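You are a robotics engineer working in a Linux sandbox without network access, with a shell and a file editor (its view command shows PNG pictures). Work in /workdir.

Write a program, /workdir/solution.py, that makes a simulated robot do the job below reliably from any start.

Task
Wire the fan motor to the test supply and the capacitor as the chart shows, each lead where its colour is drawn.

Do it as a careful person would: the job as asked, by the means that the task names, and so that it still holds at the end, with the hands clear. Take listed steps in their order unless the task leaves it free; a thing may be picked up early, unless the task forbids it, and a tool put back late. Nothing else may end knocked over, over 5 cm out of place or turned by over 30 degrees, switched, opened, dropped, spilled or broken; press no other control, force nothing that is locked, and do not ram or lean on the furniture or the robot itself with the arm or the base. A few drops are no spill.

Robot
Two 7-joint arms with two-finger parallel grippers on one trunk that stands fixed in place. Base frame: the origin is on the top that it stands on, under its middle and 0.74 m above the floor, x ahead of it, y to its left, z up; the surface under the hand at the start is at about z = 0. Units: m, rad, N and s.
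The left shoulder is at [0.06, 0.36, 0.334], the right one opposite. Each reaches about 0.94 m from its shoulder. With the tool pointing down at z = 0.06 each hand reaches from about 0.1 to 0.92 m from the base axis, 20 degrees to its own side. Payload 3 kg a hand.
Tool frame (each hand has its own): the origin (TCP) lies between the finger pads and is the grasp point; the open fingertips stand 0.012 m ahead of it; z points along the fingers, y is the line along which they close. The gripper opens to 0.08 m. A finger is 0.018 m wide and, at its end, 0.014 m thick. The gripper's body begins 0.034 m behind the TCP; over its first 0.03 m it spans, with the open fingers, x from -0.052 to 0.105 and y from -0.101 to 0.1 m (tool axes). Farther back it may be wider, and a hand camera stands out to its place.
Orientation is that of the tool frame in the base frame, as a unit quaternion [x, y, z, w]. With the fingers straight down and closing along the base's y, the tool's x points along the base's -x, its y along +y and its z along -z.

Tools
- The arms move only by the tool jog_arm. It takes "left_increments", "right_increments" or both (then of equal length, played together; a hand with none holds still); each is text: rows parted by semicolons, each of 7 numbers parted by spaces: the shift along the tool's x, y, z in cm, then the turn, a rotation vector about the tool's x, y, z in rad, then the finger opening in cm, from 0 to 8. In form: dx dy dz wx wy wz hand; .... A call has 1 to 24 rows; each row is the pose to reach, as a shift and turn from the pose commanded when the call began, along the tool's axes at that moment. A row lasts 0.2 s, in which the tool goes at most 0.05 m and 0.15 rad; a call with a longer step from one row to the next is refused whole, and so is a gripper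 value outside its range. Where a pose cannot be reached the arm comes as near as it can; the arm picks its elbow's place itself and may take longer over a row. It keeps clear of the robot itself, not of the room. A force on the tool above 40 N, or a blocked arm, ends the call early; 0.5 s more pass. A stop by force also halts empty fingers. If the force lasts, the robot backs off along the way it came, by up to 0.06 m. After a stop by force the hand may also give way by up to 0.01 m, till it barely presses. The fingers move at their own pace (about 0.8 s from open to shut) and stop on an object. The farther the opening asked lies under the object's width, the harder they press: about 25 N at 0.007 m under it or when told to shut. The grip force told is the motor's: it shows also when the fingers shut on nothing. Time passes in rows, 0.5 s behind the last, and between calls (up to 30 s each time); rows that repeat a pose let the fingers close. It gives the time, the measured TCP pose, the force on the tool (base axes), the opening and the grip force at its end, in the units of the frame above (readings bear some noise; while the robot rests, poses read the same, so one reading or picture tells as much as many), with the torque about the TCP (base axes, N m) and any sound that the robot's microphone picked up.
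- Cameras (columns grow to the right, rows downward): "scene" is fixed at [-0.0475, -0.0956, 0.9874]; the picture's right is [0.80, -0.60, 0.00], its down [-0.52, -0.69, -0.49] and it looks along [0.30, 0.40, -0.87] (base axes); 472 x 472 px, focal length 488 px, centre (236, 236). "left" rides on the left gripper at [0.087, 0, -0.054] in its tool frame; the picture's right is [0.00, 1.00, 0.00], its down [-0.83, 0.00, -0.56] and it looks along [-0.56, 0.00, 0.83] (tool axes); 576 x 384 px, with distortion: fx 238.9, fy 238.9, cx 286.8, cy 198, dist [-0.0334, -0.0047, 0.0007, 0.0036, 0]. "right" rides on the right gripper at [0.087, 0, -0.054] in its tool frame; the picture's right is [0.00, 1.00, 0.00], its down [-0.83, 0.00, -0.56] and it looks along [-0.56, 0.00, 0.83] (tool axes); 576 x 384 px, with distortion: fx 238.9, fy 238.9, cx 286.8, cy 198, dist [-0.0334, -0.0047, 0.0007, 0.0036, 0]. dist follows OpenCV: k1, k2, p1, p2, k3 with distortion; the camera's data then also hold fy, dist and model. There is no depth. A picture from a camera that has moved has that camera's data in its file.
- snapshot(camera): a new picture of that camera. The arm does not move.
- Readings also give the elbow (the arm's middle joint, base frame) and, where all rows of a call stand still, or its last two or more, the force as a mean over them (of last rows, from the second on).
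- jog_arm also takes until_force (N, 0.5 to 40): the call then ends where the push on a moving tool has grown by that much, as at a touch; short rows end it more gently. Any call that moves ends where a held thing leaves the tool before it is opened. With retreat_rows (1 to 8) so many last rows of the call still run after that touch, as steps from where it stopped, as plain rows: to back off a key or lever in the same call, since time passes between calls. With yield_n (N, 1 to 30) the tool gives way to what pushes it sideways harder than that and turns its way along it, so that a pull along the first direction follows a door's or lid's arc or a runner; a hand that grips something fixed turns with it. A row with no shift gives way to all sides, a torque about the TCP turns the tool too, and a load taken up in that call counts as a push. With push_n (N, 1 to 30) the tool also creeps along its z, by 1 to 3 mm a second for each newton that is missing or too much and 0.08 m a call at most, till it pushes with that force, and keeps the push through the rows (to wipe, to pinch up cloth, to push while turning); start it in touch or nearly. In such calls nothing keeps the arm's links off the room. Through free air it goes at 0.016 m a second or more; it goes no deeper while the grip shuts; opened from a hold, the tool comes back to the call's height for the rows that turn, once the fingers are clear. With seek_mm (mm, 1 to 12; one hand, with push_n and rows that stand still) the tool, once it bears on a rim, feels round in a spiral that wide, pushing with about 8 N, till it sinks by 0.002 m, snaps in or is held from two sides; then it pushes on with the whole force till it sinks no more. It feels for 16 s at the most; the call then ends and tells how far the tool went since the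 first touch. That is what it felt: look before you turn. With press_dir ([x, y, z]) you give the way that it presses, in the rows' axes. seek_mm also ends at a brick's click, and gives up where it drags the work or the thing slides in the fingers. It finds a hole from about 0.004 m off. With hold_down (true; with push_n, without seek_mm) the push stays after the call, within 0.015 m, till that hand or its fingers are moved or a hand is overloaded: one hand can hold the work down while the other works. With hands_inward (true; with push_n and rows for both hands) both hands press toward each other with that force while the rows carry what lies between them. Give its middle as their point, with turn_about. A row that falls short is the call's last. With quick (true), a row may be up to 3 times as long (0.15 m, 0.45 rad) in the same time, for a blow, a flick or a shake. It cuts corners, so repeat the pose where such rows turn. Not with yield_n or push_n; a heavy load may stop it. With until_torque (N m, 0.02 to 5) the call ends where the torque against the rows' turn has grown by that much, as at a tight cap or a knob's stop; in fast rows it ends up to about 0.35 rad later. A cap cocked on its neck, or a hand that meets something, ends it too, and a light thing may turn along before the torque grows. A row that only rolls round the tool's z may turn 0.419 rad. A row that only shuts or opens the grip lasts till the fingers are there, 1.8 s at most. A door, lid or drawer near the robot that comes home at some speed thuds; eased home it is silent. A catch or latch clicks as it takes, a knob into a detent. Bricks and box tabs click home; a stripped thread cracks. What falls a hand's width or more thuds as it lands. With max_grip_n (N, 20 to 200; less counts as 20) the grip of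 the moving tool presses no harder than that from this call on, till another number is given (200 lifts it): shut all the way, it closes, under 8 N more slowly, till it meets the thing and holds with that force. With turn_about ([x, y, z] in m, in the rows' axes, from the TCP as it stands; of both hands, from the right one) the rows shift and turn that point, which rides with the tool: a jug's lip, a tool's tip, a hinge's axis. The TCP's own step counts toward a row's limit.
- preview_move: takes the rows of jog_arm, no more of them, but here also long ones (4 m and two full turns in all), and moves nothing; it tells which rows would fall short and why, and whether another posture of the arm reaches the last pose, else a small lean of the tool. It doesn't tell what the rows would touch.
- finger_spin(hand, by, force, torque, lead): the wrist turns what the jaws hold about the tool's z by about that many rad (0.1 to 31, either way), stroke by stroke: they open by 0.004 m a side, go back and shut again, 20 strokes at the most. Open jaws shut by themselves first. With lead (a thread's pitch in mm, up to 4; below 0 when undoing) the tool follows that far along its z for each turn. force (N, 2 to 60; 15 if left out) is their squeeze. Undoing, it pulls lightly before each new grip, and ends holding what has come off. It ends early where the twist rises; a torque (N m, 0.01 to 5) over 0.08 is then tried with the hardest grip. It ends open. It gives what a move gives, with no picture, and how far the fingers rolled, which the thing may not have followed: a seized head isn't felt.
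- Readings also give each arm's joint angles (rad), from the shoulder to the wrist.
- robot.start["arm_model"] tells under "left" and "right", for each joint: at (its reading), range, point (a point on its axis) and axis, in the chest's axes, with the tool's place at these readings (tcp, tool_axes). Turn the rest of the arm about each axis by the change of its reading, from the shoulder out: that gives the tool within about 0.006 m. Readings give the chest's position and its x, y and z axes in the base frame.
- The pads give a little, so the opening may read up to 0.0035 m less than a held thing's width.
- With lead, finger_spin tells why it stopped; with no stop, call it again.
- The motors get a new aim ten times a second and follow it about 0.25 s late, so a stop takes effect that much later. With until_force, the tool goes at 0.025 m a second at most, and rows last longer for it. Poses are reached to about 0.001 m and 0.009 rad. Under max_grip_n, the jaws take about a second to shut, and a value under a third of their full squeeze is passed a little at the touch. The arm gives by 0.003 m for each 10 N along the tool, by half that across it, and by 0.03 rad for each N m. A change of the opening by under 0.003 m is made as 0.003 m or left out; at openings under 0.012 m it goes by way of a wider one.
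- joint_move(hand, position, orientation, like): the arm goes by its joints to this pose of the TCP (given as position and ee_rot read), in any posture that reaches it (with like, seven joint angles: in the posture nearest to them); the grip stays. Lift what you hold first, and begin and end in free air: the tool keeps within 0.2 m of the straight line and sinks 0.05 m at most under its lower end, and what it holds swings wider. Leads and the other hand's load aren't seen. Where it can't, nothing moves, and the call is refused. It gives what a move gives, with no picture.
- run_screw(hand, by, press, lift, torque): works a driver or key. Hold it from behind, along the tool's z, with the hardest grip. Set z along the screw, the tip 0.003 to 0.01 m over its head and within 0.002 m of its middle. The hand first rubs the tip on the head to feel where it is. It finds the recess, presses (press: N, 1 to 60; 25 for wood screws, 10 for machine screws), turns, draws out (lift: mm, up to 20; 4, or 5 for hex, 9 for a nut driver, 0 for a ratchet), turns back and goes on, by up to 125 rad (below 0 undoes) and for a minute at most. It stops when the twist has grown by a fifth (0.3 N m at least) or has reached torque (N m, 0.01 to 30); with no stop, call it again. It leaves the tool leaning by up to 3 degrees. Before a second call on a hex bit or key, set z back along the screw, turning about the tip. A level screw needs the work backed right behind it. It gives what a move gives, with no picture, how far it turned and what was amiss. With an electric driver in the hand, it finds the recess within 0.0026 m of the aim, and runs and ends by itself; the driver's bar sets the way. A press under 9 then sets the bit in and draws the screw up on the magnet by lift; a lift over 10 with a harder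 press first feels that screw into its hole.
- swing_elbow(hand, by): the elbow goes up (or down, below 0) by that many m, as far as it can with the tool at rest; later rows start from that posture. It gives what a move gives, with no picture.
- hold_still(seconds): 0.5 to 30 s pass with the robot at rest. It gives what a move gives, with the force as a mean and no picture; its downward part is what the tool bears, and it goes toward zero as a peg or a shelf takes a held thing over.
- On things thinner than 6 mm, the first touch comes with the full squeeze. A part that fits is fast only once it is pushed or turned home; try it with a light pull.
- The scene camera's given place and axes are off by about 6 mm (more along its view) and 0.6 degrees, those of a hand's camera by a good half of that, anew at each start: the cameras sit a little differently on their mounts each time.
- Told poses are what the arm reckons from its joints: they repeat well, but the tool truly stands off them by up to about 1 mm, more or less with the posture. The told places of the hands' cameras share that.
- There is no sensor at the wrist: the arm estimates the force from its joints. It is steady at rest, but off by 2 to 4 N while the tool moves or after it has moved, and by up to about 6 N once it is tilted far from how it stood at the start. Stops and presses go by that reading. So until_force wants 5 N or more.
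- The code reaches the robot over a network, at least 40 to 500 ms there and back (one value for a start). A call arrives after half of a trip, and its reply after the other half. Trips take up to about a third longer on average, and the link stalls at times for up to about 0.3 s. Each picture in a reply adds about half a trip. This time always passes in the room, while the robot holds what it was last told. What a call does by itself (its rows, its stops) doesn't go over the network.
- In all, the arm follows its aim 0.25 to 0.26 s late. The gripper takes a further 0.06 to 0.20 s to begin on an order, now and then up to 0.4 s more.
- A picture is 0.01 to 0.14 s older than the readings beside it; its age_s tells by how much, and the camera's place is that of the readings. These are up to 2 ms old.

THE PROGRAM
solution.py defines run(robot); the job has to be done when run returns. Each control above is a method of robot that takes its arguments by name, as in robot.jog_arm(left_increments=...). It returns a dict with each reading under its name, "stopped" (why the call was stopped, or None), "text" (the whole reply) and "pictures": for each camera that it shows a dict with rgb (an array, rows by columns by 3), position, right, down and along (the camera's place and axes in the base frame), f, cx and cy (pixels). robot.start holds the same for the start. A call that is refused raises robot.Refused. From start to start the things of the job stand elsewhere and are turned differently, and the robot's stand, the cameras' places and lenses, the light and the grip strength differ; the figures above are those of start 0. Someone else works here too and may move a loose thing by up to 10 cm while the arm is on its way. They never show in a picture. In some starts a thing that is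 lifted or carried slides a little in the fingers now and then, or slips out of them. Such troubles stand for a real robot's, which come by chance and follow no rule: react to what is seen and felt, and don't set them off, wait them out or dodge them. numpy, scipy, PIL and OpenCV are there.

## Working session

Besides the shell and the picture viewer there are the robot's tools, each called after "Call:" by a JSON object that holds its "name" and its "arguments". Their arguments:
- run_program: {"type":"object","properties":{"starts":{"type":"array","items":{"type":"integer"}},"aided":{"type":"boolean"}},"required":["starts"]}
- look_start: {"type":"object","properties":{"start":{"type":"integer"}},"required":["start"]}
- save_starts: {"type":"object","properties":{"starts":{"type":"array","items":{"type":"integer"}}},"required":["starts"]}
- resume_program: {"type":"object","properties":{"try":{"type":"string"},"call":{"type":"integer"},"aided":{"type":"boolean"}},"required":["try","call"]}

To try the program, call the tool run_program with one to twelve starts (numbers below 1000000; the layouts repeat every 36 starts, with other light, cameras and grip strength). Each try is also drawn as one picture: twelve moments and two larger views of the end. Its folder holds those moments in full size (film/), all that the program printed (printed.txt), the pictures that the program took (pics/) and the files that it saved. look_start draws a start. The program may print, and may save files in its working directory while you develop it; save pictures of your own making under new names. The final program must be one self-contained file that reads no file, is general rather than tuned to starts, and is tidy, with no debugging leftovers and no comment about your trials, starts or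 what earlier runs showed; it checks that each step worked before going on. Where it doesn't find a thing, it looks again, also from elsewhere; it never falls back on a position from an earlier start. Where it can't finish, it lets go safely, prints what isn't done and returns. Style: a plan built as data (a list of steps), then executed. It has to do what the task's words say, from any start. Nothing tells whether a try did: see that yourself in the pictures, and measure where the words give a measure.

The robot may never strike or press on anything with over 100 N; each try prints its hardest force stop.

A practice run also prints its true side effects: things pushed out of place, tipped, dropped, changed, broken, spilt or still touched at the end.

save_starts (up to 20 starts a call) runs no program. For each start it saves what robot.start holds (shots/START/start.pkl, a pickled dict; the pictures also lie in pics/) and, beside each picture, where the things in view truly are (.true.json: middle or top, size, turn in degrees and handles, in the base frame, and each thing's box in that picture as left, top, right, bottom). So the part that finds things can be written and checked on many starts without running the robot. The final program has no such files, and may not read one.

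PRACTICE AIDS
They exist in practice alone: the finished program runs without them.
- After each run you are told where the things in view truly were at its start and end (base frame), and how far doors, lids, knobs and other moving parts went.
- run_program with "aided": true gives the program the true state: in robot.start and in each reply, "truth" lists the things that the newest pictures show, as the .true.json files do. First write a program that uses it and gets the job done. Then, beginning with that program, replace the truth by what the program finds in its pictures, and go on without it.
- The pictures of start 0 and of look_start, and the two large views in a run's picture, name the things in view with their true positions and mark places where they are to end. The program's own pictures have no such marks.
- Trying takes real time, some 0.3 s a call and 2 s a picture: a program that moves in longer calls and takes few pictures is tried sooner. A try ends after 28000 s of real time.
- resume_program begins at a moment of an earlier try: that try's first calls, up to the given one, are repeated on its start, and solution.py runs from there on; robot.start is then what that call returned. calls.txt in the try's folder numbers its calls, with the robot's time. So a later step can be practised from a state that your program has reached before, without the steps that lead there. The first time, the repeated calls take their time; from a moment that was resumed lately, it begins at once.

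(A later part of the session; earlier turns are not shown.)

```bash
cd /workdir && ls runs/071_start373/pics | grep png | tr '\n' ' '; echo; ls runs/071_start380/pics | grep png | tr '\n' ' '; echo; ls runs/071_start376/pics | grep png | tr '\n' ' '; echo;  ls runs/071_start375/pics | grep png | tr '\n' ' '; echo; cat my/mosaic.py
```

```text
000_left.png 000_right.png 000_scene.png 005_right.png 007_left.png 012_left.png 023_left.png 029_left.png 035_left.png 039_left.png 042_left.png 048_left.png 059_left.png 062_left.png 070_left.png 115_left.png 122_left.png 182_left.png 189_left.png 199_left.png 210_right.png 237_left.png 244_left.png 288_left.png 297_right.png 317_left.png 319_left.png 321_left.png 324_left.png 358_left.png 362_left.png 365_left.png 384_left.png 388_left.png 398_left.png 400_left.png 405_left.png 448_left.png 453_left.png 468_left.png 479_left.png 
000_left.png 000_right.png 000_scene.png 005_right.png 007_left.png 012_left.png 022_left.png 029_left.png 035_left.png 039_left.png 042_left.png 046_left.png 053_left.png 068_left.png 072_left.png 079_left.png 129_left.png 137_right.png 163_left.png 171_left.png 241_left.png 249_right.png 270_left.png 272_left.png 277_left.png 308_left.png 311_left.png 314_left.png 333_left.png 338_left.png 372_left.png 377_left.png 392_left.png 404_left.png 
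000_left.png 000_right.png 000_scene.png 005_right.png 007_left.png 012_left.png 023_left.png 029_left.png 035_left.png 039_left.png 043_left.png 064_left.png 068_left.png 075_left.png 151_left.png 159_right.png 189_left.png 194_left.png 305_left.png 308_left.png 310_left.png 319_right.png 383_left.png 386_left.png 394_left.png 403_right.png 433_left.png 443_right.png 462_left.png 466_left.png 480_left.png 482_left.png 486_left.png 533_left.png 536_left.png 539_left.png 555_left.png 559_left.png 563_left.png 598_left.png 602_left.png 619_left.png 624_left.png 
000_left.png 000_right.png 000_scene.png 006_right.png 008_left.png 013_left.png 023_left.png 029_left.png 035_left.png 039_left.png 042_left.png 046_left.png 091_left.png 100_right.png 145_left.png 156_right.png 191_left.png 200_right.png 220_left.png 222_left.png 224_left.png 228_left.png 266_left.png 269_left.png 272_left.png 292_left.png 295_left.png 326_left.png 331_left.png 351_left.png 357_left.png 
import sys
from PIL import Image, ImageDraw
run=sys.argv[1]; names=sys.argv[3:]; out=sys.argv[2]
cols=4; w,h=432,288
W=Image.new('RGB',(cols*w,h*((len(names)+cols-1)//cols)))
for i,n in enumerate(names):
    im=Image.open(f'runs/{run}/pics/{n}.png').convert('RGB').resize((w,h),Image.LANCZOS)
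    ImageDraw.Draw(im).text((4,4),n,fill=(0,255,0))
    W.paste(im,((i%cols)*w,(i//cols)*h))
W.save(out)
```

```bash
cd /workdir && cat src/bench.py
```

```text
# ---------------------------------------------------------------- looking round

CAMERA = np.array([0.087, 0, -0.054])
CAMERA_DROP = np.radians(56)  # how far the camera looks down when the fingers point straight down
# Where the panels, the chart and the walls may stand, until they are found.
PANEL_AREA = [Box((0.2, 0.12, 0), (0.45, 0.76, 0.135)),
              Box((0, 0.17, -0.07), (0.3, 0.71, 0), (0.36, 0, 0.14), turn(1, -np.radians(68))),
              Box((-2, 0.98, 0), (2, 2, 2)), Box((0.64, -2, -1), (2, 2, 2)), Box((-2, 0.85, -1), (-0.23, 2, 2)),
              Box((0.15, -0.9, 0), (0.9, -0.08, 0.15)), Box((0.35, -0.9, 0), (0.9, -0.05, 0.27))]
# Places from which to look for the sockets, and where to aim.
SOCKET_VIEWS = (((0.05, 0.68, 0.18), (0.25, 0.58, 0.04)), ((0.06, 0.6, 0.15), (0.25, 0.53, 0.04)),
                ((0.11, 0.13, 0.2), (0.25, 0.25, 0.04)), ((0.08, 0.16, 0.16), (0.25, 0.27, 0.04)),
                ((0.02, 0.72, 0.14), (0.25, 0.64, 0.04)), ((0.1, 0.08, 0.15), (0.25, 0.22, 0.04)),
                ((0.03, 0.57, 0.2), (0.25, 0.5, 0.04)))
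SPOTS = grid(np.arange(-0.08, 0.6, 0.025), np.arange(-0.14, 1.0, 0.025), [HALF])
TETHER = 0.31  # how far apart the boots of a lead's plugs may be taken

# A loose plug: its spot (x, y, yaw), spots along its cable, and how often a lead had been taken when it was seen.
Plug = namedtuple("Plug", "colour spot cable seen")


def camera_pose(eye, yaw, drop, roll=0.0):
    """The tool's pose that puts its camera at the eye, looking along yaw and down by drop."""
    axes = turn(2, yaw) @ turn(1, drop) @ turn(0, roll) @ turn(1, -CAMERA_DROP) @ DOWN
    return eye - axes @ CAMERA, axes


def poses_to_see(eye, target):
    """Tool poses that show the target from about the eye, the truest first."""
    outward = np.sign(eye[1] - 0.36)
    poses = []
    for shift in np.array([(0, 0, 0), (0, 0, 2), (0, 2, 0), (0, 3, 3), (-3, 3, 5)]) * [0.01, 0.01 * outward, 0.01]:
        place_of_eye = np.add(eye, shift)
        x, y, z = unit(target - place_of_eye)
        poses += [camera_pose(place_of_eye, np.arctan2(y, x), np.arcsin(-z) + tip, roll)
                  for tip in (0, 0.2, -0.2) for roll in (0, 0.3, -0.3)]
    return poses


def in_sight(pose, points):
    """How well a hand's camera shows points on the bench, from 0 to 1, if nothing stands between."""
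    eye = pose[0] + pose[1] @ CAMERA
    ahead, side, up = ((points - eye) @ pose[1] @ DOWN @ turn(1, CAMERA_DROP)).T
    framed = (np.abs(side) < 1.05 * ahead) & (up > -0.68 * ahead) & (up < 0.25 * ahead)
    return framed * ramp(norm(points - eye), 0.5, 0.2) * ramp(unit(eye - points)[:, 2], 0.55, 0.9)


def lying(spot):
    """The frame of a plug on the bench: at the front of its body, x along the pin."""
    return np.r_[spot[:2], HALF], turn(2, spot[2])


def curl(plug):
    """The angle by which a plug's cable bends toward the plug's left."""
    return plug.spot[2] - plug.cable[-1, 2] if len(plug.cable) else 0.0


class Bench:
    """What is known of the bench, and the ways to find out more."""

    def __init__(self, body):
        self.body = body
        self.mounts = {hand: np.zeros(6) for hand in HANDS}
        self.views = [(hand, View(body.state["pictures"][hand])) for hand in HANDS]
        self.sightings = []
        self.panels = None
        self.chart = None
        self.loose = []
        self.taken = 0
        self.moved = {}
        self.seated = set()
        self.outlooks = []
        body.furniture = PANEL_AREA

    def mouth(self, socket):
        return socket_places(self.panels)[NAMES.index(socket)]

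    def partner(self, socket):
        """The socket at the other end of the same lead."""
        return next(name for name in NAMES if name != socket and self.chart[name] == self.chart[socket])

    def anchor(self, colour):
        """The boot of the plug of this colour that is already seated, if there is one."""
        return next((self.mouth(s) - (BODY + BOOT) * EX for s in self.seated if self.chart[s] == colour), None)

    def plugs(self, colour):
        return [plug for plug in self.loose if plug.colour == colour]

    def due(self, colour):
        """How many plugs of a colour must still lie loose."""
        return 2 - sum(self.chart[socket] == colour for socket in self.seated)

    def leads_the_way(self, plug):
        """Whether this is the plug for the motor: the one from which its lead curls to the left.
        Where the lead's course does not show that from both ends, it goes by how the lead was first found."""
        curls = [curl(end) for end in self.plugs(plug.colour)]
        if curls and min(curls) < -1.5 and max(curls) > 1.5:
            return curl(plug) > 0
        mates = [mate.spot for mate in self.plugs(plug.colour) if mate is not plug]
        if plug.colour not in self.moved:
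            return (np.reshape(mates or plug.cable, (-1, 3)) - plug.spot).sum(0) @ heading(plug.spot[2] + PI / 2) > 0
        spot, leading = self.moved[plug.colour]
        return leading == (norm((plug.spot - spot)[:2]) < min([norm((mate - spot)[:2]) for mate in mates] or [0.08]))

    def set_clutter(self, *targets):
        """Counts all plugs but the targets as obstacles."""
        self.body.clutter = (
            [Box((-BODY - BOOT - 0.01, -0.008, -0.008), (0, 0.008, 0.008), self.mouth(socket), round_about=0)
             for socket in self.seated]
            + [Box((-BODY - BOOT / 2, -HALF, -HALF), (0, HALF, HALF), *lying(plug.spot))
               for plug in self.loose if all(plug is not target for target in targets)])

    def picture(self, hand):
        return View(self.body.robot.snapshot(camera=hand)["pictures"][hand], self.mounts[hand])

    def look(self, hand, poses):
        """A picture from the first of the poses that the hand can get to, or None."""
        body = self.body
        body.park(other(hand))
        own, room = body.tool_clearance(poses, body.width(hand))
        choices = (body.postures(hand, poses[i]) for i in np.flatnonzero((own > 0.014) & (room > 0.012))[:40])
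        for q in islice(filter(len, choices), 4):
            try:
                body.go(hand, q[(body.effort(hand, q) + body.strain(hand, q)).argmin()])
                return self.picture(hand)
            except Trouble as why:
                print(why)
        return None

    def survey(self):
        """Finds the sockets, and with their help how the cameras sit on the hands."""
        body, rings, pads = self.body, np.zeros((0, 3)), []
        for hand in HANDS:
            body.grip(hand, 0.03)
        body.park("right")
        pads += self.pads("right", self.picture("right"))
        for count, (eye, target) in enumerate(SOCKET_VIEWS, 1):
            view = self.look("left", poses_to_see(eye, target))
            if view is None:
                continue
            self.views.append(("left", view))
            pads += self.pads("left", view)
            rings = np.vstack([rings] + [ring[0] for ring in find_rings(view, (0.15, 0.08), (0.36, 0.8))])
            if count < 4 or len(rings) < 4:
                continue
            panels = match_panels(rings)[0]
            for _ in range(3):
                sockets = [(hand, view, *seen) for hand, view in self.views[2:] for seen in sight_sockets(view, panels)]
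                panels, mounts = adjust(sockets + pads, panels)
            if np.bincount([PANEL[seen[2]] for seen in sockets], minlength=3).min() >= 3:
                self.panels, self.mounts, body.furniture = panels, mounts, furniture(panels)
                for hand, view in self.views:
                    view.correct(mounts[hand])
                return
        raise Trouble("the sockets were not found")

    def pads(self, hand, view):
        return [(hand, view, *seen) for seen in sight_pads(view, *self.body.pose(hand), self.body.width(hand))]

    def read_chart(self):
        origin, axes = easel_frame(self.panels)
        dots = origin + 0.18 * axes[:, 0]
        for shift in ((-0.24, 0, 0.08), (-0.2, -0.05, 0.14), (-0.2, 0.05, 0.14), (-0.26, -0.08, 0.0)):
            view = self.look("left", poses_to_see(dots + shift, dots + 0.04 * EZ))
            self.chart = view and read_chart(view, self.panels)
            if self.chart:
                return
        raise Trouble("the chart could not be read")

    def hidden(self, hand, view, points):
        """Which points lie behind furniture, seated plugs or the robot."""
        body = self.body
        balls = np.vstack([body.arms[hand].balls(body.joints(hand), body.width(hand))[0], body.resting[other(hand)]])
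        radii = np.tile(RADII + 0.003 * FINGER, 2)
        keep = norm(balls - view.position) > radii + 0.025
        offsets, rays = balls[keep] - view.position, unit(points - view.position)
        along = np.clip(rays @ offsets.T, 0, norm(points - view.position)[:, None])
        behind = (norm(offsets - along[..., None] * rays[:, None]) < radii[keep]).any(1)
        seated = [Box((-BODY - BOOT, -HALF, -HALF), (0, HALF, HALF), self.mouth(socket)) for socket in self.seated]
        screens = body.furniture + POLE_BASE + [POLE] + seated
        return behind | np.any([box.hides(view.position, points) for box in screens], 0)

    def note(self, hand, view, least=0.65):
        """Takes note of the loose plugs in a picture; tells how well it shows each spot of the bench."""
        def hidden(points):
            return self.hidden(hand, view, points) | (norm(points - view.position) > 0.5)

        def shown(points):
            return in_sight(self.body.pose(hand), points) * ~hidden(points)

        maps, loose = colour_maps(view), []
        for colour in filter(self.due, COLOURS):
            known = self.plugs(colour)
            for spot, _ in find_plugs(view, maps, colour, hidden, least)[:self.due(colour)]:
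                cable = trace_cable(view, maps[colour], spot)
                for same in [plug for plug in known if norm(middle_of(plug.spot) - middle_of(spot)) < 0.02]:
                    known = [plug for plug in known if plug is not same]
                    if same.seen == self.taken and len(same.cable) > len(cable) + 2:
                        cable = same.cable
                loose.append(Plug(colour, spot, cable, self.taken))
            known = [plug for plug in known if shown(middle_of(plug.spot)[None])[0] < 0.2]
            loose += known[:self.due(colour) - sum(plug.colour == colour for plug in loose)]
        self.loose = loose
        self.set_clutter()
        return shown(SPOTS)

    def inspect(self):
        """Looks at the sockets again; one that shows no plug of its colour is no longer counted as wired."""
        matches = {}
        for eye, target in SOCKET_VIEWS:
            near = [socket for socket in self.seated
                    if norm(self.mouth(socket) - target) < 0.2 and matches.get(socket, 0) < 0.4]
            view = near and self.look("left", poses_to_see(eye, target))
            for socket in near if view else ():
                points = self.mouth(socket) + grid(np.linspace(-0.024, -0.006, 4), (-0.003, 0.003), [HALF + 0.001])
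                values = view.sample(colour_maps(view)[self.chart[socket]], points - 0.001 * EZ)
                values = values[~self.hidden("left", view, points)]
                if len(values) > 4 and np.isfinite(values).all():
                    matches[socket] = max(matches.get(socket, 0), values.mean())
        print("DBG inspect", {k: round(float(v), 2) for k, v in matches.items()})
        self.seated -= {socket for socket, match in matches.items() if match < 0.15}

    def list_outlooks(self):
        """Poses from which the left hand can look down on the bench, with what each of them shows."""
        foot = self.body.arms["left"].shoulder * [1, 1, 0]
        screens = self.body.furniture + POLE_BASE + [POLE, Box((-0.07, -0.07, 0), (0.07, 0.07, 0.4), foot)]
        for eye in grid(np.arange(0.02, 0.5, 0.09), np.arange(0, 0.95, 0.09), (0.2, 0.3)):
            clear = ~np.any([box.hides(eye, SPOTS) for box in screens], 0)
            poses = [camera_pose(eye, yaw, drop) for yaw in np.arange(8) * PI / 4 for drop in (1.15, 1.55)]
            own, room = self.body.tool_clearance(poses, 0.03)
            roomy = np.flatnonzero((own > 0.03) & (room > 0.02))
            self.outlooks += [(poses[i], in_sight(poses[i], SPOTS) * clear) for i in roomy]

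    def likely_spots(self, colour):
        """Where plugs of a colour may lie: where they were, at the ends of their cables, and beside their panel."""
        known, anchor = self.plugs(colour), self.anchor(colour)
        hints = [self.mouth(socket) * [1, 1.5, 1] - 0.22 * EY for socket in NAMES
                 if self.chart[socket] == colour and PANEL_OF[socket] != MOTOR]
        hints += [plug.spot for plug in known if plug.seen != self.taken]
        if anchor is None:
            hints += [plug.cable[-1] - 0.06 * heading(plug.cable[-1, 2]) for plug in known if len(plug.cable) > 15]
            hints += self.moved.get(colour, ())[:1]
        weight = 0.03 + np.exp(-gaps(SPOTS[:, :2], np.array(hints)[:, :2]) ** 2 / 0.015).sum(1)
        return weight if anchor is None else weight * (norm(SPOTS - anchor) < TETHER + 0.1)

    def search(self, colour):
        """The loose plugs of a colour as they lie now. Looks where they most likely are, from a new place each time."""
        def fresh():
            return [plug for plug in self.plugs(colour) if plug.seen == self.taken]

        if not self.outlooks:
            self.list_outlooks()
        outlooks, unseen = self.outlooks, np.ones(len(SPOTS))
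        for count in range(10):
            enough = any(count >= (2 if self.leads_the_way(plug) else 6) for plug in fresh())
            if enough or len(fresh()) == self.due(colour):
                break
            weight = self.likely_spots(colour) * unseen
            outlooks = sorted(outlooks, key=lambda outlook: -outlook[1] @ weight)
            view = self.look("left", [pose for pose, _ in outlooks])
            if view is None:
                break
            outlooks = [(pose, shows) for pose, shows in outlooks
                        if norm(pose[0] + pose[1] @ CAMERA - view.position) > 0.04]
            unseen *= 1 - 0.9 * ramp(self.note("left", view, 0.65 if count < 4 else 0.55), 0, 0.4)
        if not fresh():
            raise Trouble(f"no loose {colour} plug was found")
        return fresh()
```

```bash
cd /workdir
python my/mosaic.py 071_start380 my/z.png 046_left 053_left 068_left 072_left 079_left 129_left 137_right 163_left 171_left 241_left 249_right 404_left && python my/mosaic.py 071_start373 my/z2.png 059_left 062_left 070_left 115_left 122_left 182_left 189_left 199_left 210_right 237_left 244_left 288_left 297_right 468_left 479_left
```

```text
(no output)
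```

View /workdir/my/z.png

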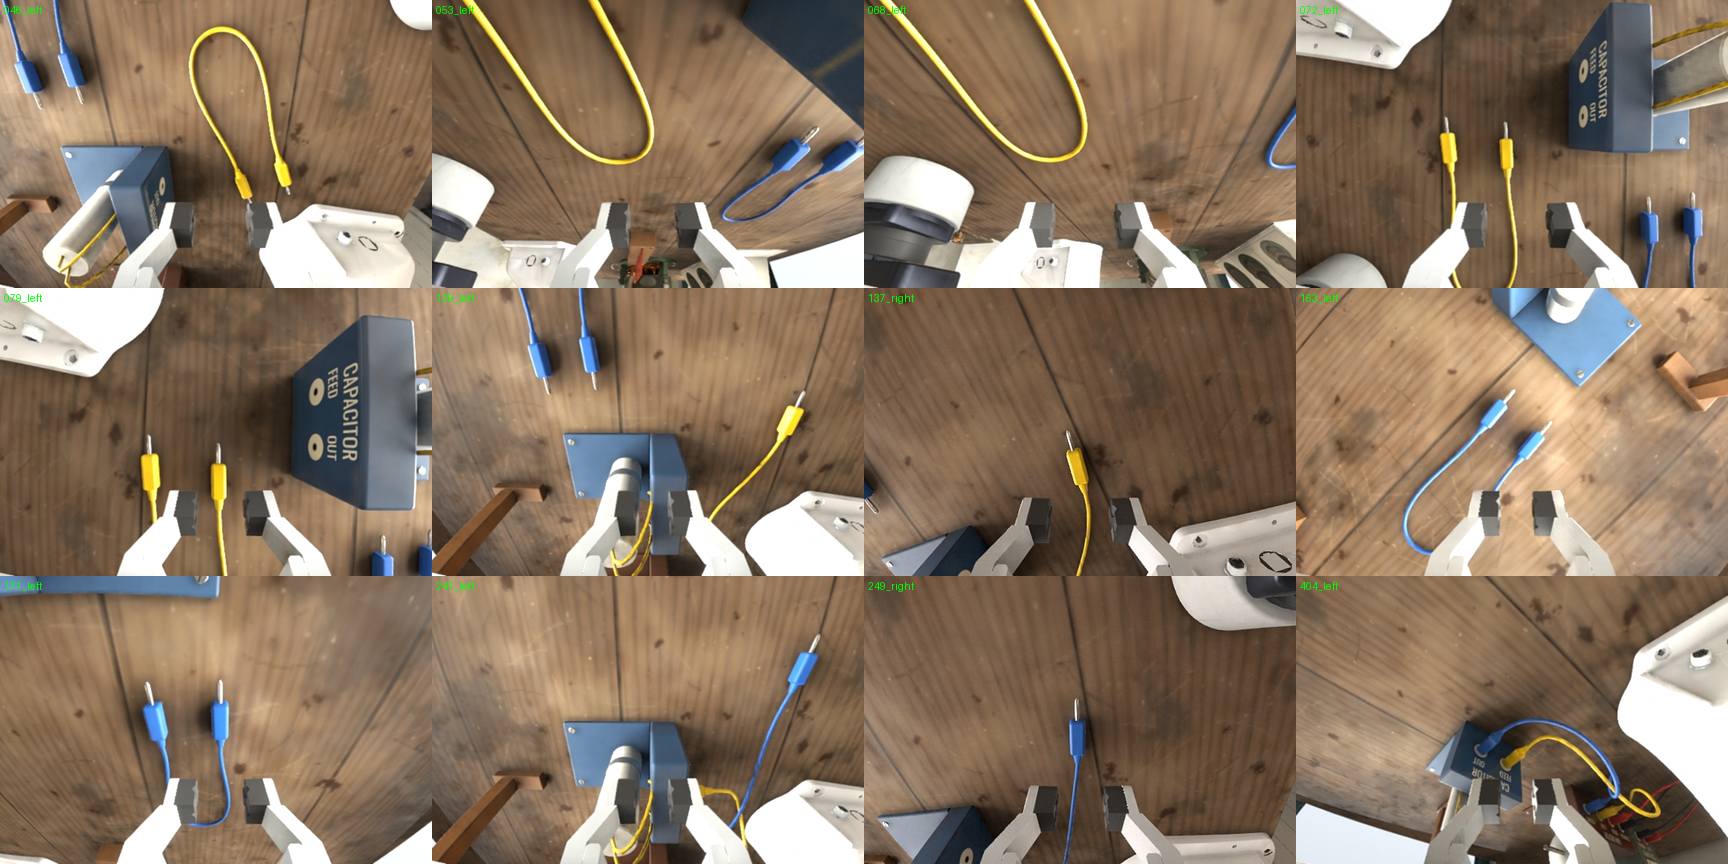

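View /workdir/my/z2.png

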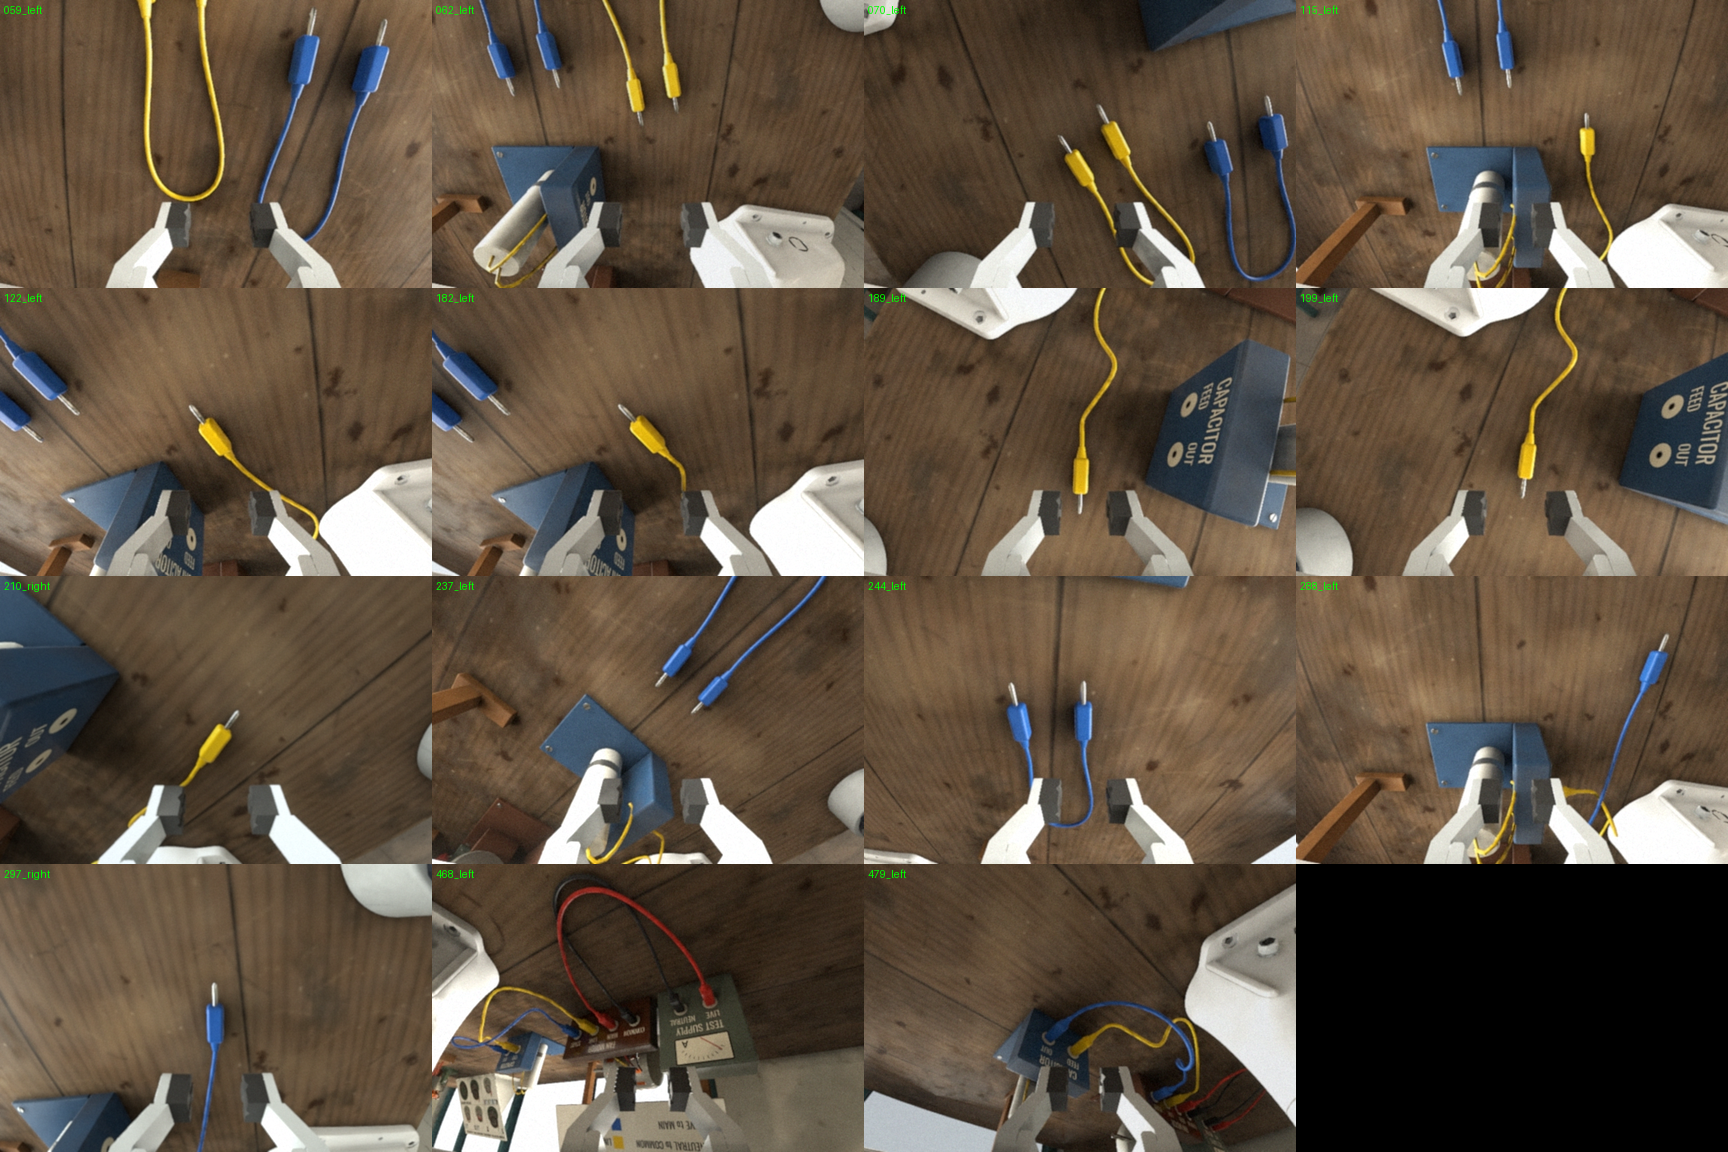

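```bash
cd /workdir && ls runs/071_start380 runs/061_start233 | head -40; cat my/t106.py; cat my/q0.py; cat my/rod.py | head -120
```

```text
runs/061_start233:
cal.json
calls.txt
film
film.png
log.txt
pics
printed.txt
snap06.pkl
snap07.pkl
snap08.pkl
snap09.pkl
snap10.pkl
snap11.pkl
snap12.pkl
snap13.pkl
snap14.pkl
snap15.pkl
snap16.pkl
snap17.pkl
snap18.pkl
snap19.pkl
snap20.pkl
snap21.pkl
snap22.pkl
snap23.pkl
snap24.pkl
snap25.pkl
snap26.pkl
solution.py

runs/071_start380:
calls.txt
film
film.png
pics
printed.txt
solution.py
exec(open('/workdir/my/dev.py').read())
import re
for lg in sorted(glob.glob('/workdir/runs/06[0345]*/log.txt')+glob.glob('/workdir/runs/07[1-9]*/log.txt')):
    d0=os.path.dirname(lg); S=sorted(glob.glob(d0+'/snap*.pkl'),key=lambda f:int(f.split('snap')[1][:-4]))
    if not S or int(d0.split('start')[1])%36 not in (10,27,29): continue
    end={}
    for f in S[-2:]:
        for t in pickle.load(open(f,'rb'))['truth'] or []:
            if t['name'].endswith('lead'): end[t['name'].split()[0]]=t['centre']
            if t['name'].endswith('plug') and t['centre'][2]>.04: end[round(t['centre'][1],2)]=t.get('yaw')
    for c,y in (('yellow',.29),('blue',.26)):
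        out=[]
        for l in open(lg):
            m=re.match(r'GO (\w+)\(([-\d.]+),([-\d.]+),([-\d]+)\) (\S+) .*-> (\S+).*snap (\d+)',l)
            if not m or m[1]!=c: continue
            f=f'{d0}/snap{int(m[7])+1:02d}.pkl'
            if not os.path.exists(f): continue
            d=pickle.load(open(f,'rb'))
            if not any(CHART[s]==c for s in d['seated']): out=[m[5]]; continue
            tt=[t for t in d['truth'] or [] if t['name']==c+' plug' and 'yaw' in t and t['centre'][2]<.03]
            out.append(f"({m[2][1:]},{m[3][1:]},{m[4]})r{round(np.degrees(wrap(np.radians(tt[0]['yaw']+90-int(m[4]))))) if tt else '?'} {m[5]}")
        print(d0[-12:].replace('start',''),c[0],' '.join(out[:4]),'=>',end.get(c),end.get(y,end.get(round(y+.01*(1 if y>.27 else -1),2))))
# rod model for any offset, driven by planner routes or free frames
exec(open('/workdir/my/t30.py').read().split("def best")[0]); P=builtins.print
import copy,types
RD=types.ModuleType('RD'); sys.modules['RD']=RD
exec(open('/workdir/my/rod.py').read().replace('<geom type="cylinder" size=".1 .1" pos=".06 .36 .1"/>','<geom type="cylinder" size=".0935 .0775" pos=".066 .3535 .0775"/><geom type="cylinder" size=".06 .15" pos=".06 .36 .2"/>'),RD.__dict__)
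K=dict(L=.339,EI=1.45e-4,tw=1.5,end=10,yld=.5,N=20)
def scene(n,seated=(),curves=()):
    ox,oy=OFFS[n]
    b=lambda x0,x1,y0,y1,z0,z1:f'<geom type="box" pos="{(x0+x1)/2+ox} {(y0+y1)/2+oy} {(z0+z1)/2}" size="{(x1-x0)/2} {(y1-y0)/2} {(z1-z0)/2}"/>'
    s=''
    for y0,y1,x1,h in((.176,.274,.288,.086),(.405,.575,.288,.086),(.59,.7,.338,.126)):
        s+=b(.2605,x1,y0,y1,0,.036)+b(.2605,x1,y0,y1,.048,h)+b(.2605,x1,y0,y0+.012,0,h)+b(.2605,x1,y1-.012,y1,0,h)+b(.2605,.4,y0,y1,0,.004)
    s+=f'<geom type="cylinder" size=".02 .06" pos="{.312+ox} {.225+oy} .06"/><geom type="cylinder" size=".057 .04" pos="0 0 .04"/>'+b(.3,.39,.465,.555,0,.125)+b(.34,.35,.41,.47,.08,.09)
    for y in seated: s+=b(.232,.26,y-.0065,y+.0065,.0355,.0485)+f'<geom type="capsule" size=".003" fromto="{.22+ox} {y+oy} .042 {.232+ox} {y+oy} .042"/>'
    for C in curves:
        for a,c in zip(C,C[1:]): s+='<geom type="capsule" size=".002" fromto="%f %f %f %f %f %f"/>'%(*a,*c)
    return s
def yawof(A): return np.arctan2(A[1,0],A[0,0])
def foot(r):
    Q=r.pts(); Q=np.vstack([Q,(Q[1:]+Q[:-1])/2]); return (np.hypot(Q[:,0]-.066,Q[:,1]-.3535).min()-.0955)*1e3
def route_frames(j,route):
    arm=j.body.arms[route.take.hand]
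    return [held_frame(p,route.take.hold) for p in [arm.pose(q) for q in route.path[1:]]+route.put.poses[1:]]
def drive(r,i,frames,v=.06):
    r=copy.deepcopy(r); p,A=r.pose(i); R0=turn(2,yawof(A)).T@A; X=turn(0,np.round(np.arctan2(R0[2,1],R0[1,1])/(PI/2))*PI/2)
    r.move(i,*[(p,B@X) for p,B in frames],v=v); r.step(1); return r
def F(txt,origin):
    out=[]
    for w in txt.split():
        a,b=w.split('/'); a=np.array(a.split(','),float)/100; b=np.radians(np.r_[np.array(b.split(','),float),0,0])
        out.append((a+np.r_[origin,0],turn(2,b[0])@turn(1,b[1])@turn(0,b[2])))
    return out
def plot3(items,n,cols=6):
    ims=[]; k=520; ox,oy=OFFS[n]
    for name,Ps in items:
        im=np.full((240,215,3),255,np.uint8); T=lambda Q:np.c_[(.57-Q[:,1])*k,(.36-Q[:,0])*k].astype(np.int32); S=lambda Q:np.c_[(.57-Q[:,1])*k,237-Q[:,2]*k].astype(np.int32)
        for c,r_ in(((.066,.3535),.0935),((.312+ox,.225+oy),.02)): cv2.circle(im,tuple(T(np.array([c]))[0].tolist()),int(r_*k),(170,170,170),1)
        for y0,y1 in((.176,.274),(.405,.575)): cv2.rectangle(im,*[tuple(p) for p in T(np.array([(.26+ox,y0+oy),(.288+ox,y1+oy)])).tolist()],(190,190,190),-1)
        im[165:]=240
        for j,Q in enumerate(Ps):
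            for G in (T,S): cv2.polylines(im,[G(Q)],False,[(0,0,255),(160,160,160),(0,190,220),(255,120,0)][j],1,cv2.LINE_AA)
        cv2.putText(im,name,(3,10),0,.35,(0,0,0),1); im[:,-1]=im[-1]=0; ims.append(im)
    sheet(ims,cols)
KK=(dict(yld=.22),dict(yld=.26),dict(yld=.31),dict(tw=1.2,yld=.3,w=.012,mp=.005),dict(EI=2.5e-4,yld=.28),dict(EI=2.5e-4,yld=.34,tw=1.))
# my own offline model of one lead (not used by the solution)
import mujoco, numpy as np
from scipy.spatial.transform import Rotation as R
def rest(N,L):
    D=(L-.1075)/2
    a=np.linspace(0,1,50); leg=np.c_[-D*a,-.008*(3*a*a-2*a**3)]; t=np.linspace(0,np.pi,50)
    P=np.vstack([leg,np.c_[-D-.034*np.sin(t),.026-.034*np.cos(t)],(leg*[1,-1]+[0,.052])[::-1]])
    s=np.r_[0,np.cumsum(np.linalg.norm(np.diff(P,axis=0),axis=1))]; u=np.linspace(0,s[-1],N+1)
    return np.c_[np.interp(u,s,P[:,0]),np.interp(u,s,P[:,1])]
class Rod:
    """plug A at spot; mate on side (+1: to the left of A's pin). plug frame origin = body front."""
    def __init__(s,spot,side,L=.34,EI=1.5e-4,tw=2.,N=16,w=.022,mp=.008,yld=9.,off=(0,0),extra='',end=1,fl=0,hand='<geom type="capsule" size=".008" fromto="0 0 0 0 0 .06"/>'):
        P=rest(N,L)*[1,side]; d=np.diff(P,axis=0); l=np.linalg.norm(d,axis=1); ang=np.unwrap(np.arctan2(d[:,1],d[:,0])); s.N=N; s.yld=yld; k=EI/l.mean()
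        plug=f'<geom type="box" size=".014 .0065 .0065" pos="-.014 0 0" mass="{mp}"/><geom type="capsule" size=".002" fromto="0 0 0 .016 0 0" mass=".001"/><geom type="capsule" size=".003" fromto="-.028 0 0 -.036 0 0" mass=".0002"/>'
        def J(f=1): return ''.join(f'<joint axis="{a}" frictionloss="{fl*k}" stiffness="{kk*f}" damping="{kk*.05}" armature="2e-6"/>' for a,kk in(('0 0 1',k),('0 1 0',k),('1 0 0',k*tw)))
        x='';prev=0;pos=-.041
        for i in range(N):
            x+=f'<body name="c{i}" pos="{pos} 0 0" euler="0 0 {ang[i]-prev}">{J(end if i==0 else 1)}<geom type="capsule" size=".002" fromto="0 0 0 {l[i]} 0 0" mass="{w*l[i]}"/>'; prev=ang[i]; pos=l[i]
        x+=f'<body name="B" pos="{pos} 0 0" euler="0 0 {-prev}">{J(end)}<body name="B2" pos=".041 0 0">{plug}</body></body>'+'</body>'*N
        ox,oy=off
        box=lambda x0,x1,y0,y1,h:f'<geom type="box" pos="{(x0+x1)/2+ox} {(y0+y1)/2+oy} {h/2}" size="{(x1-x0)/2} {(y1-y0)/2} {h/2}" contype="2" conaffinity="0"/>'
        xml=f'''<mujoco><compiler angle="radian"/><option timestep=".002" integrator="implicitfast"/><default><geom friction=".6" conaffinity="1" solref=".005 1"/></default><worldbody>
<geom type="plane" size="2 2 1"/><geom type="cylinder" size=".1 .1" pos=".06 .36 .1"/>{extra}
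<body name="mA" mocap="true"/><body name="mB" mocap="true"/><body name="mF" mocap="true" pos="1 1 1">{hand}</body>
<body name="A" pos="{spot[0]} {spot[1]} .0066" euler="0 0 {spot[2]}"><freejoint/>{plug}{x}</body></worldbody>
<equality><weld body1="mA" body2="A" relpose="0 0 0 1 0 0 0" active="false" solref=".006 1"/><weld body1="mB" body2="B2" relpose="0 0 0 1 0 0 0" active="false" solref=".006 1"/></equality></mujoco>'''
        s.m=mujoco.MjModel.from_xml_string(xml); s.d=mujoco.MjData(s.m); mujoco.mj_forward(s.m,s.d); s.ids=[s.m.body(f'c{i}').id for i in range(N)]+[s.m.body('B').id]
        s.body=[s.m.body('A').id,s.m.body('B2').id]; s.step(.3)
    def step(s,t):
        for _ in range(int(t/.02)):
            mujoco.mj_step(s.m,s.d,10)
            if s.yld<9:
                e=(s.d.qpos[7:]-s.m.qpos_spring[7:]).reshape(-1,3); n=np.linalg.norm(e[:,:2],axis=1,keepdims=True)+1e-9
                s.m.qpos_spring[7:]+=(np.c_[e[:,:2]*np.maximum(n-s.yld,0)/n,0*n]).ravel()
    def pose(s,i): return s.d.xpos[s.body[i]].copy(),s.d.xmat[s.body[i]].reshape(3,3).copy()
    def put(s,i,p,a): s.d.mocap_pos[i]=p; s.d.mocap_quat[i]=R.from_matrix(a).as_quat()[[3,0,1,2]]
    def move(s,i,*poses,v=.12):
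        cur=s.pose(i); s.put(i,*cur); s.d.eq_active[i]=1
        for p,a in poses:
            p=np.array(p,float); a=a if np.ndim(a)==2 else R.from_euler('ZYX',a,degrees=True).as_matrix()
            rv=R.from_matrix(cur[1].T@a).as_rotvec(); n=int(max(np.linalg.norm(p-cur[0])/v,np.linalg.norm(rv)/1.2)/.02)+1
            for t in np.arange(1,n+1)/n: s.put(i,cur[0]+(p-cur[0])*t,cur[1]@R.from_rotvec(rv*t).as_matrix()); s.step(.02)
            cur=(p,a)
    def pts(s): return s.d.xpos[s.ids].copy()
    def minr(s):
        P=s.pts(); P=np.vstack([P,(P[1:]+P[:-1])/2]); return np.hypot(P[:,0]-.06,P[:,1]-.36).min()
def plot(curves,f='/workdir/my/z.png',cols=4,y0=.1,y1=.55):
    import cv2; ims=[]; k=700
    for name,Ps in curves:
        W=int((y1-y0)*k); im=np.full((310,W,3),255,np.uint8)
        T=lambda P:np.c_[(y1-P[:,1])*k,(.33-P[:,0])*k]; S=lambda P:np.c_[(y1-P[:,1])*k,305-P[:,2]*k]
        cv2.circle(im,(int((y1-.36)*k),int(.27*k)),int(.1*k),(200,200,200),1); im[205:]=245
        for j,P in enumerate(Ps):
            for F in (T,S): cv2.polylines(im,[F(np.array(P)).astype(np.int32)],False,[(0,0,0),(0,0,255),(255,0,0),(0,160,0)][j%4],1,cv2.LINE_AA)
        cv2.putText(im,name,(3,12),0,.4,(0,0,0),1); im[:,-1]=im[-1]=0; ims.append(im)
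    while len(ims)%cols: ims.append(ims[0]*0+255)
    cv2.imwrite(f,np.vstack([np.hstack(ims[i:i+cols]) for i in range(0,len(ims),cols)]))
```

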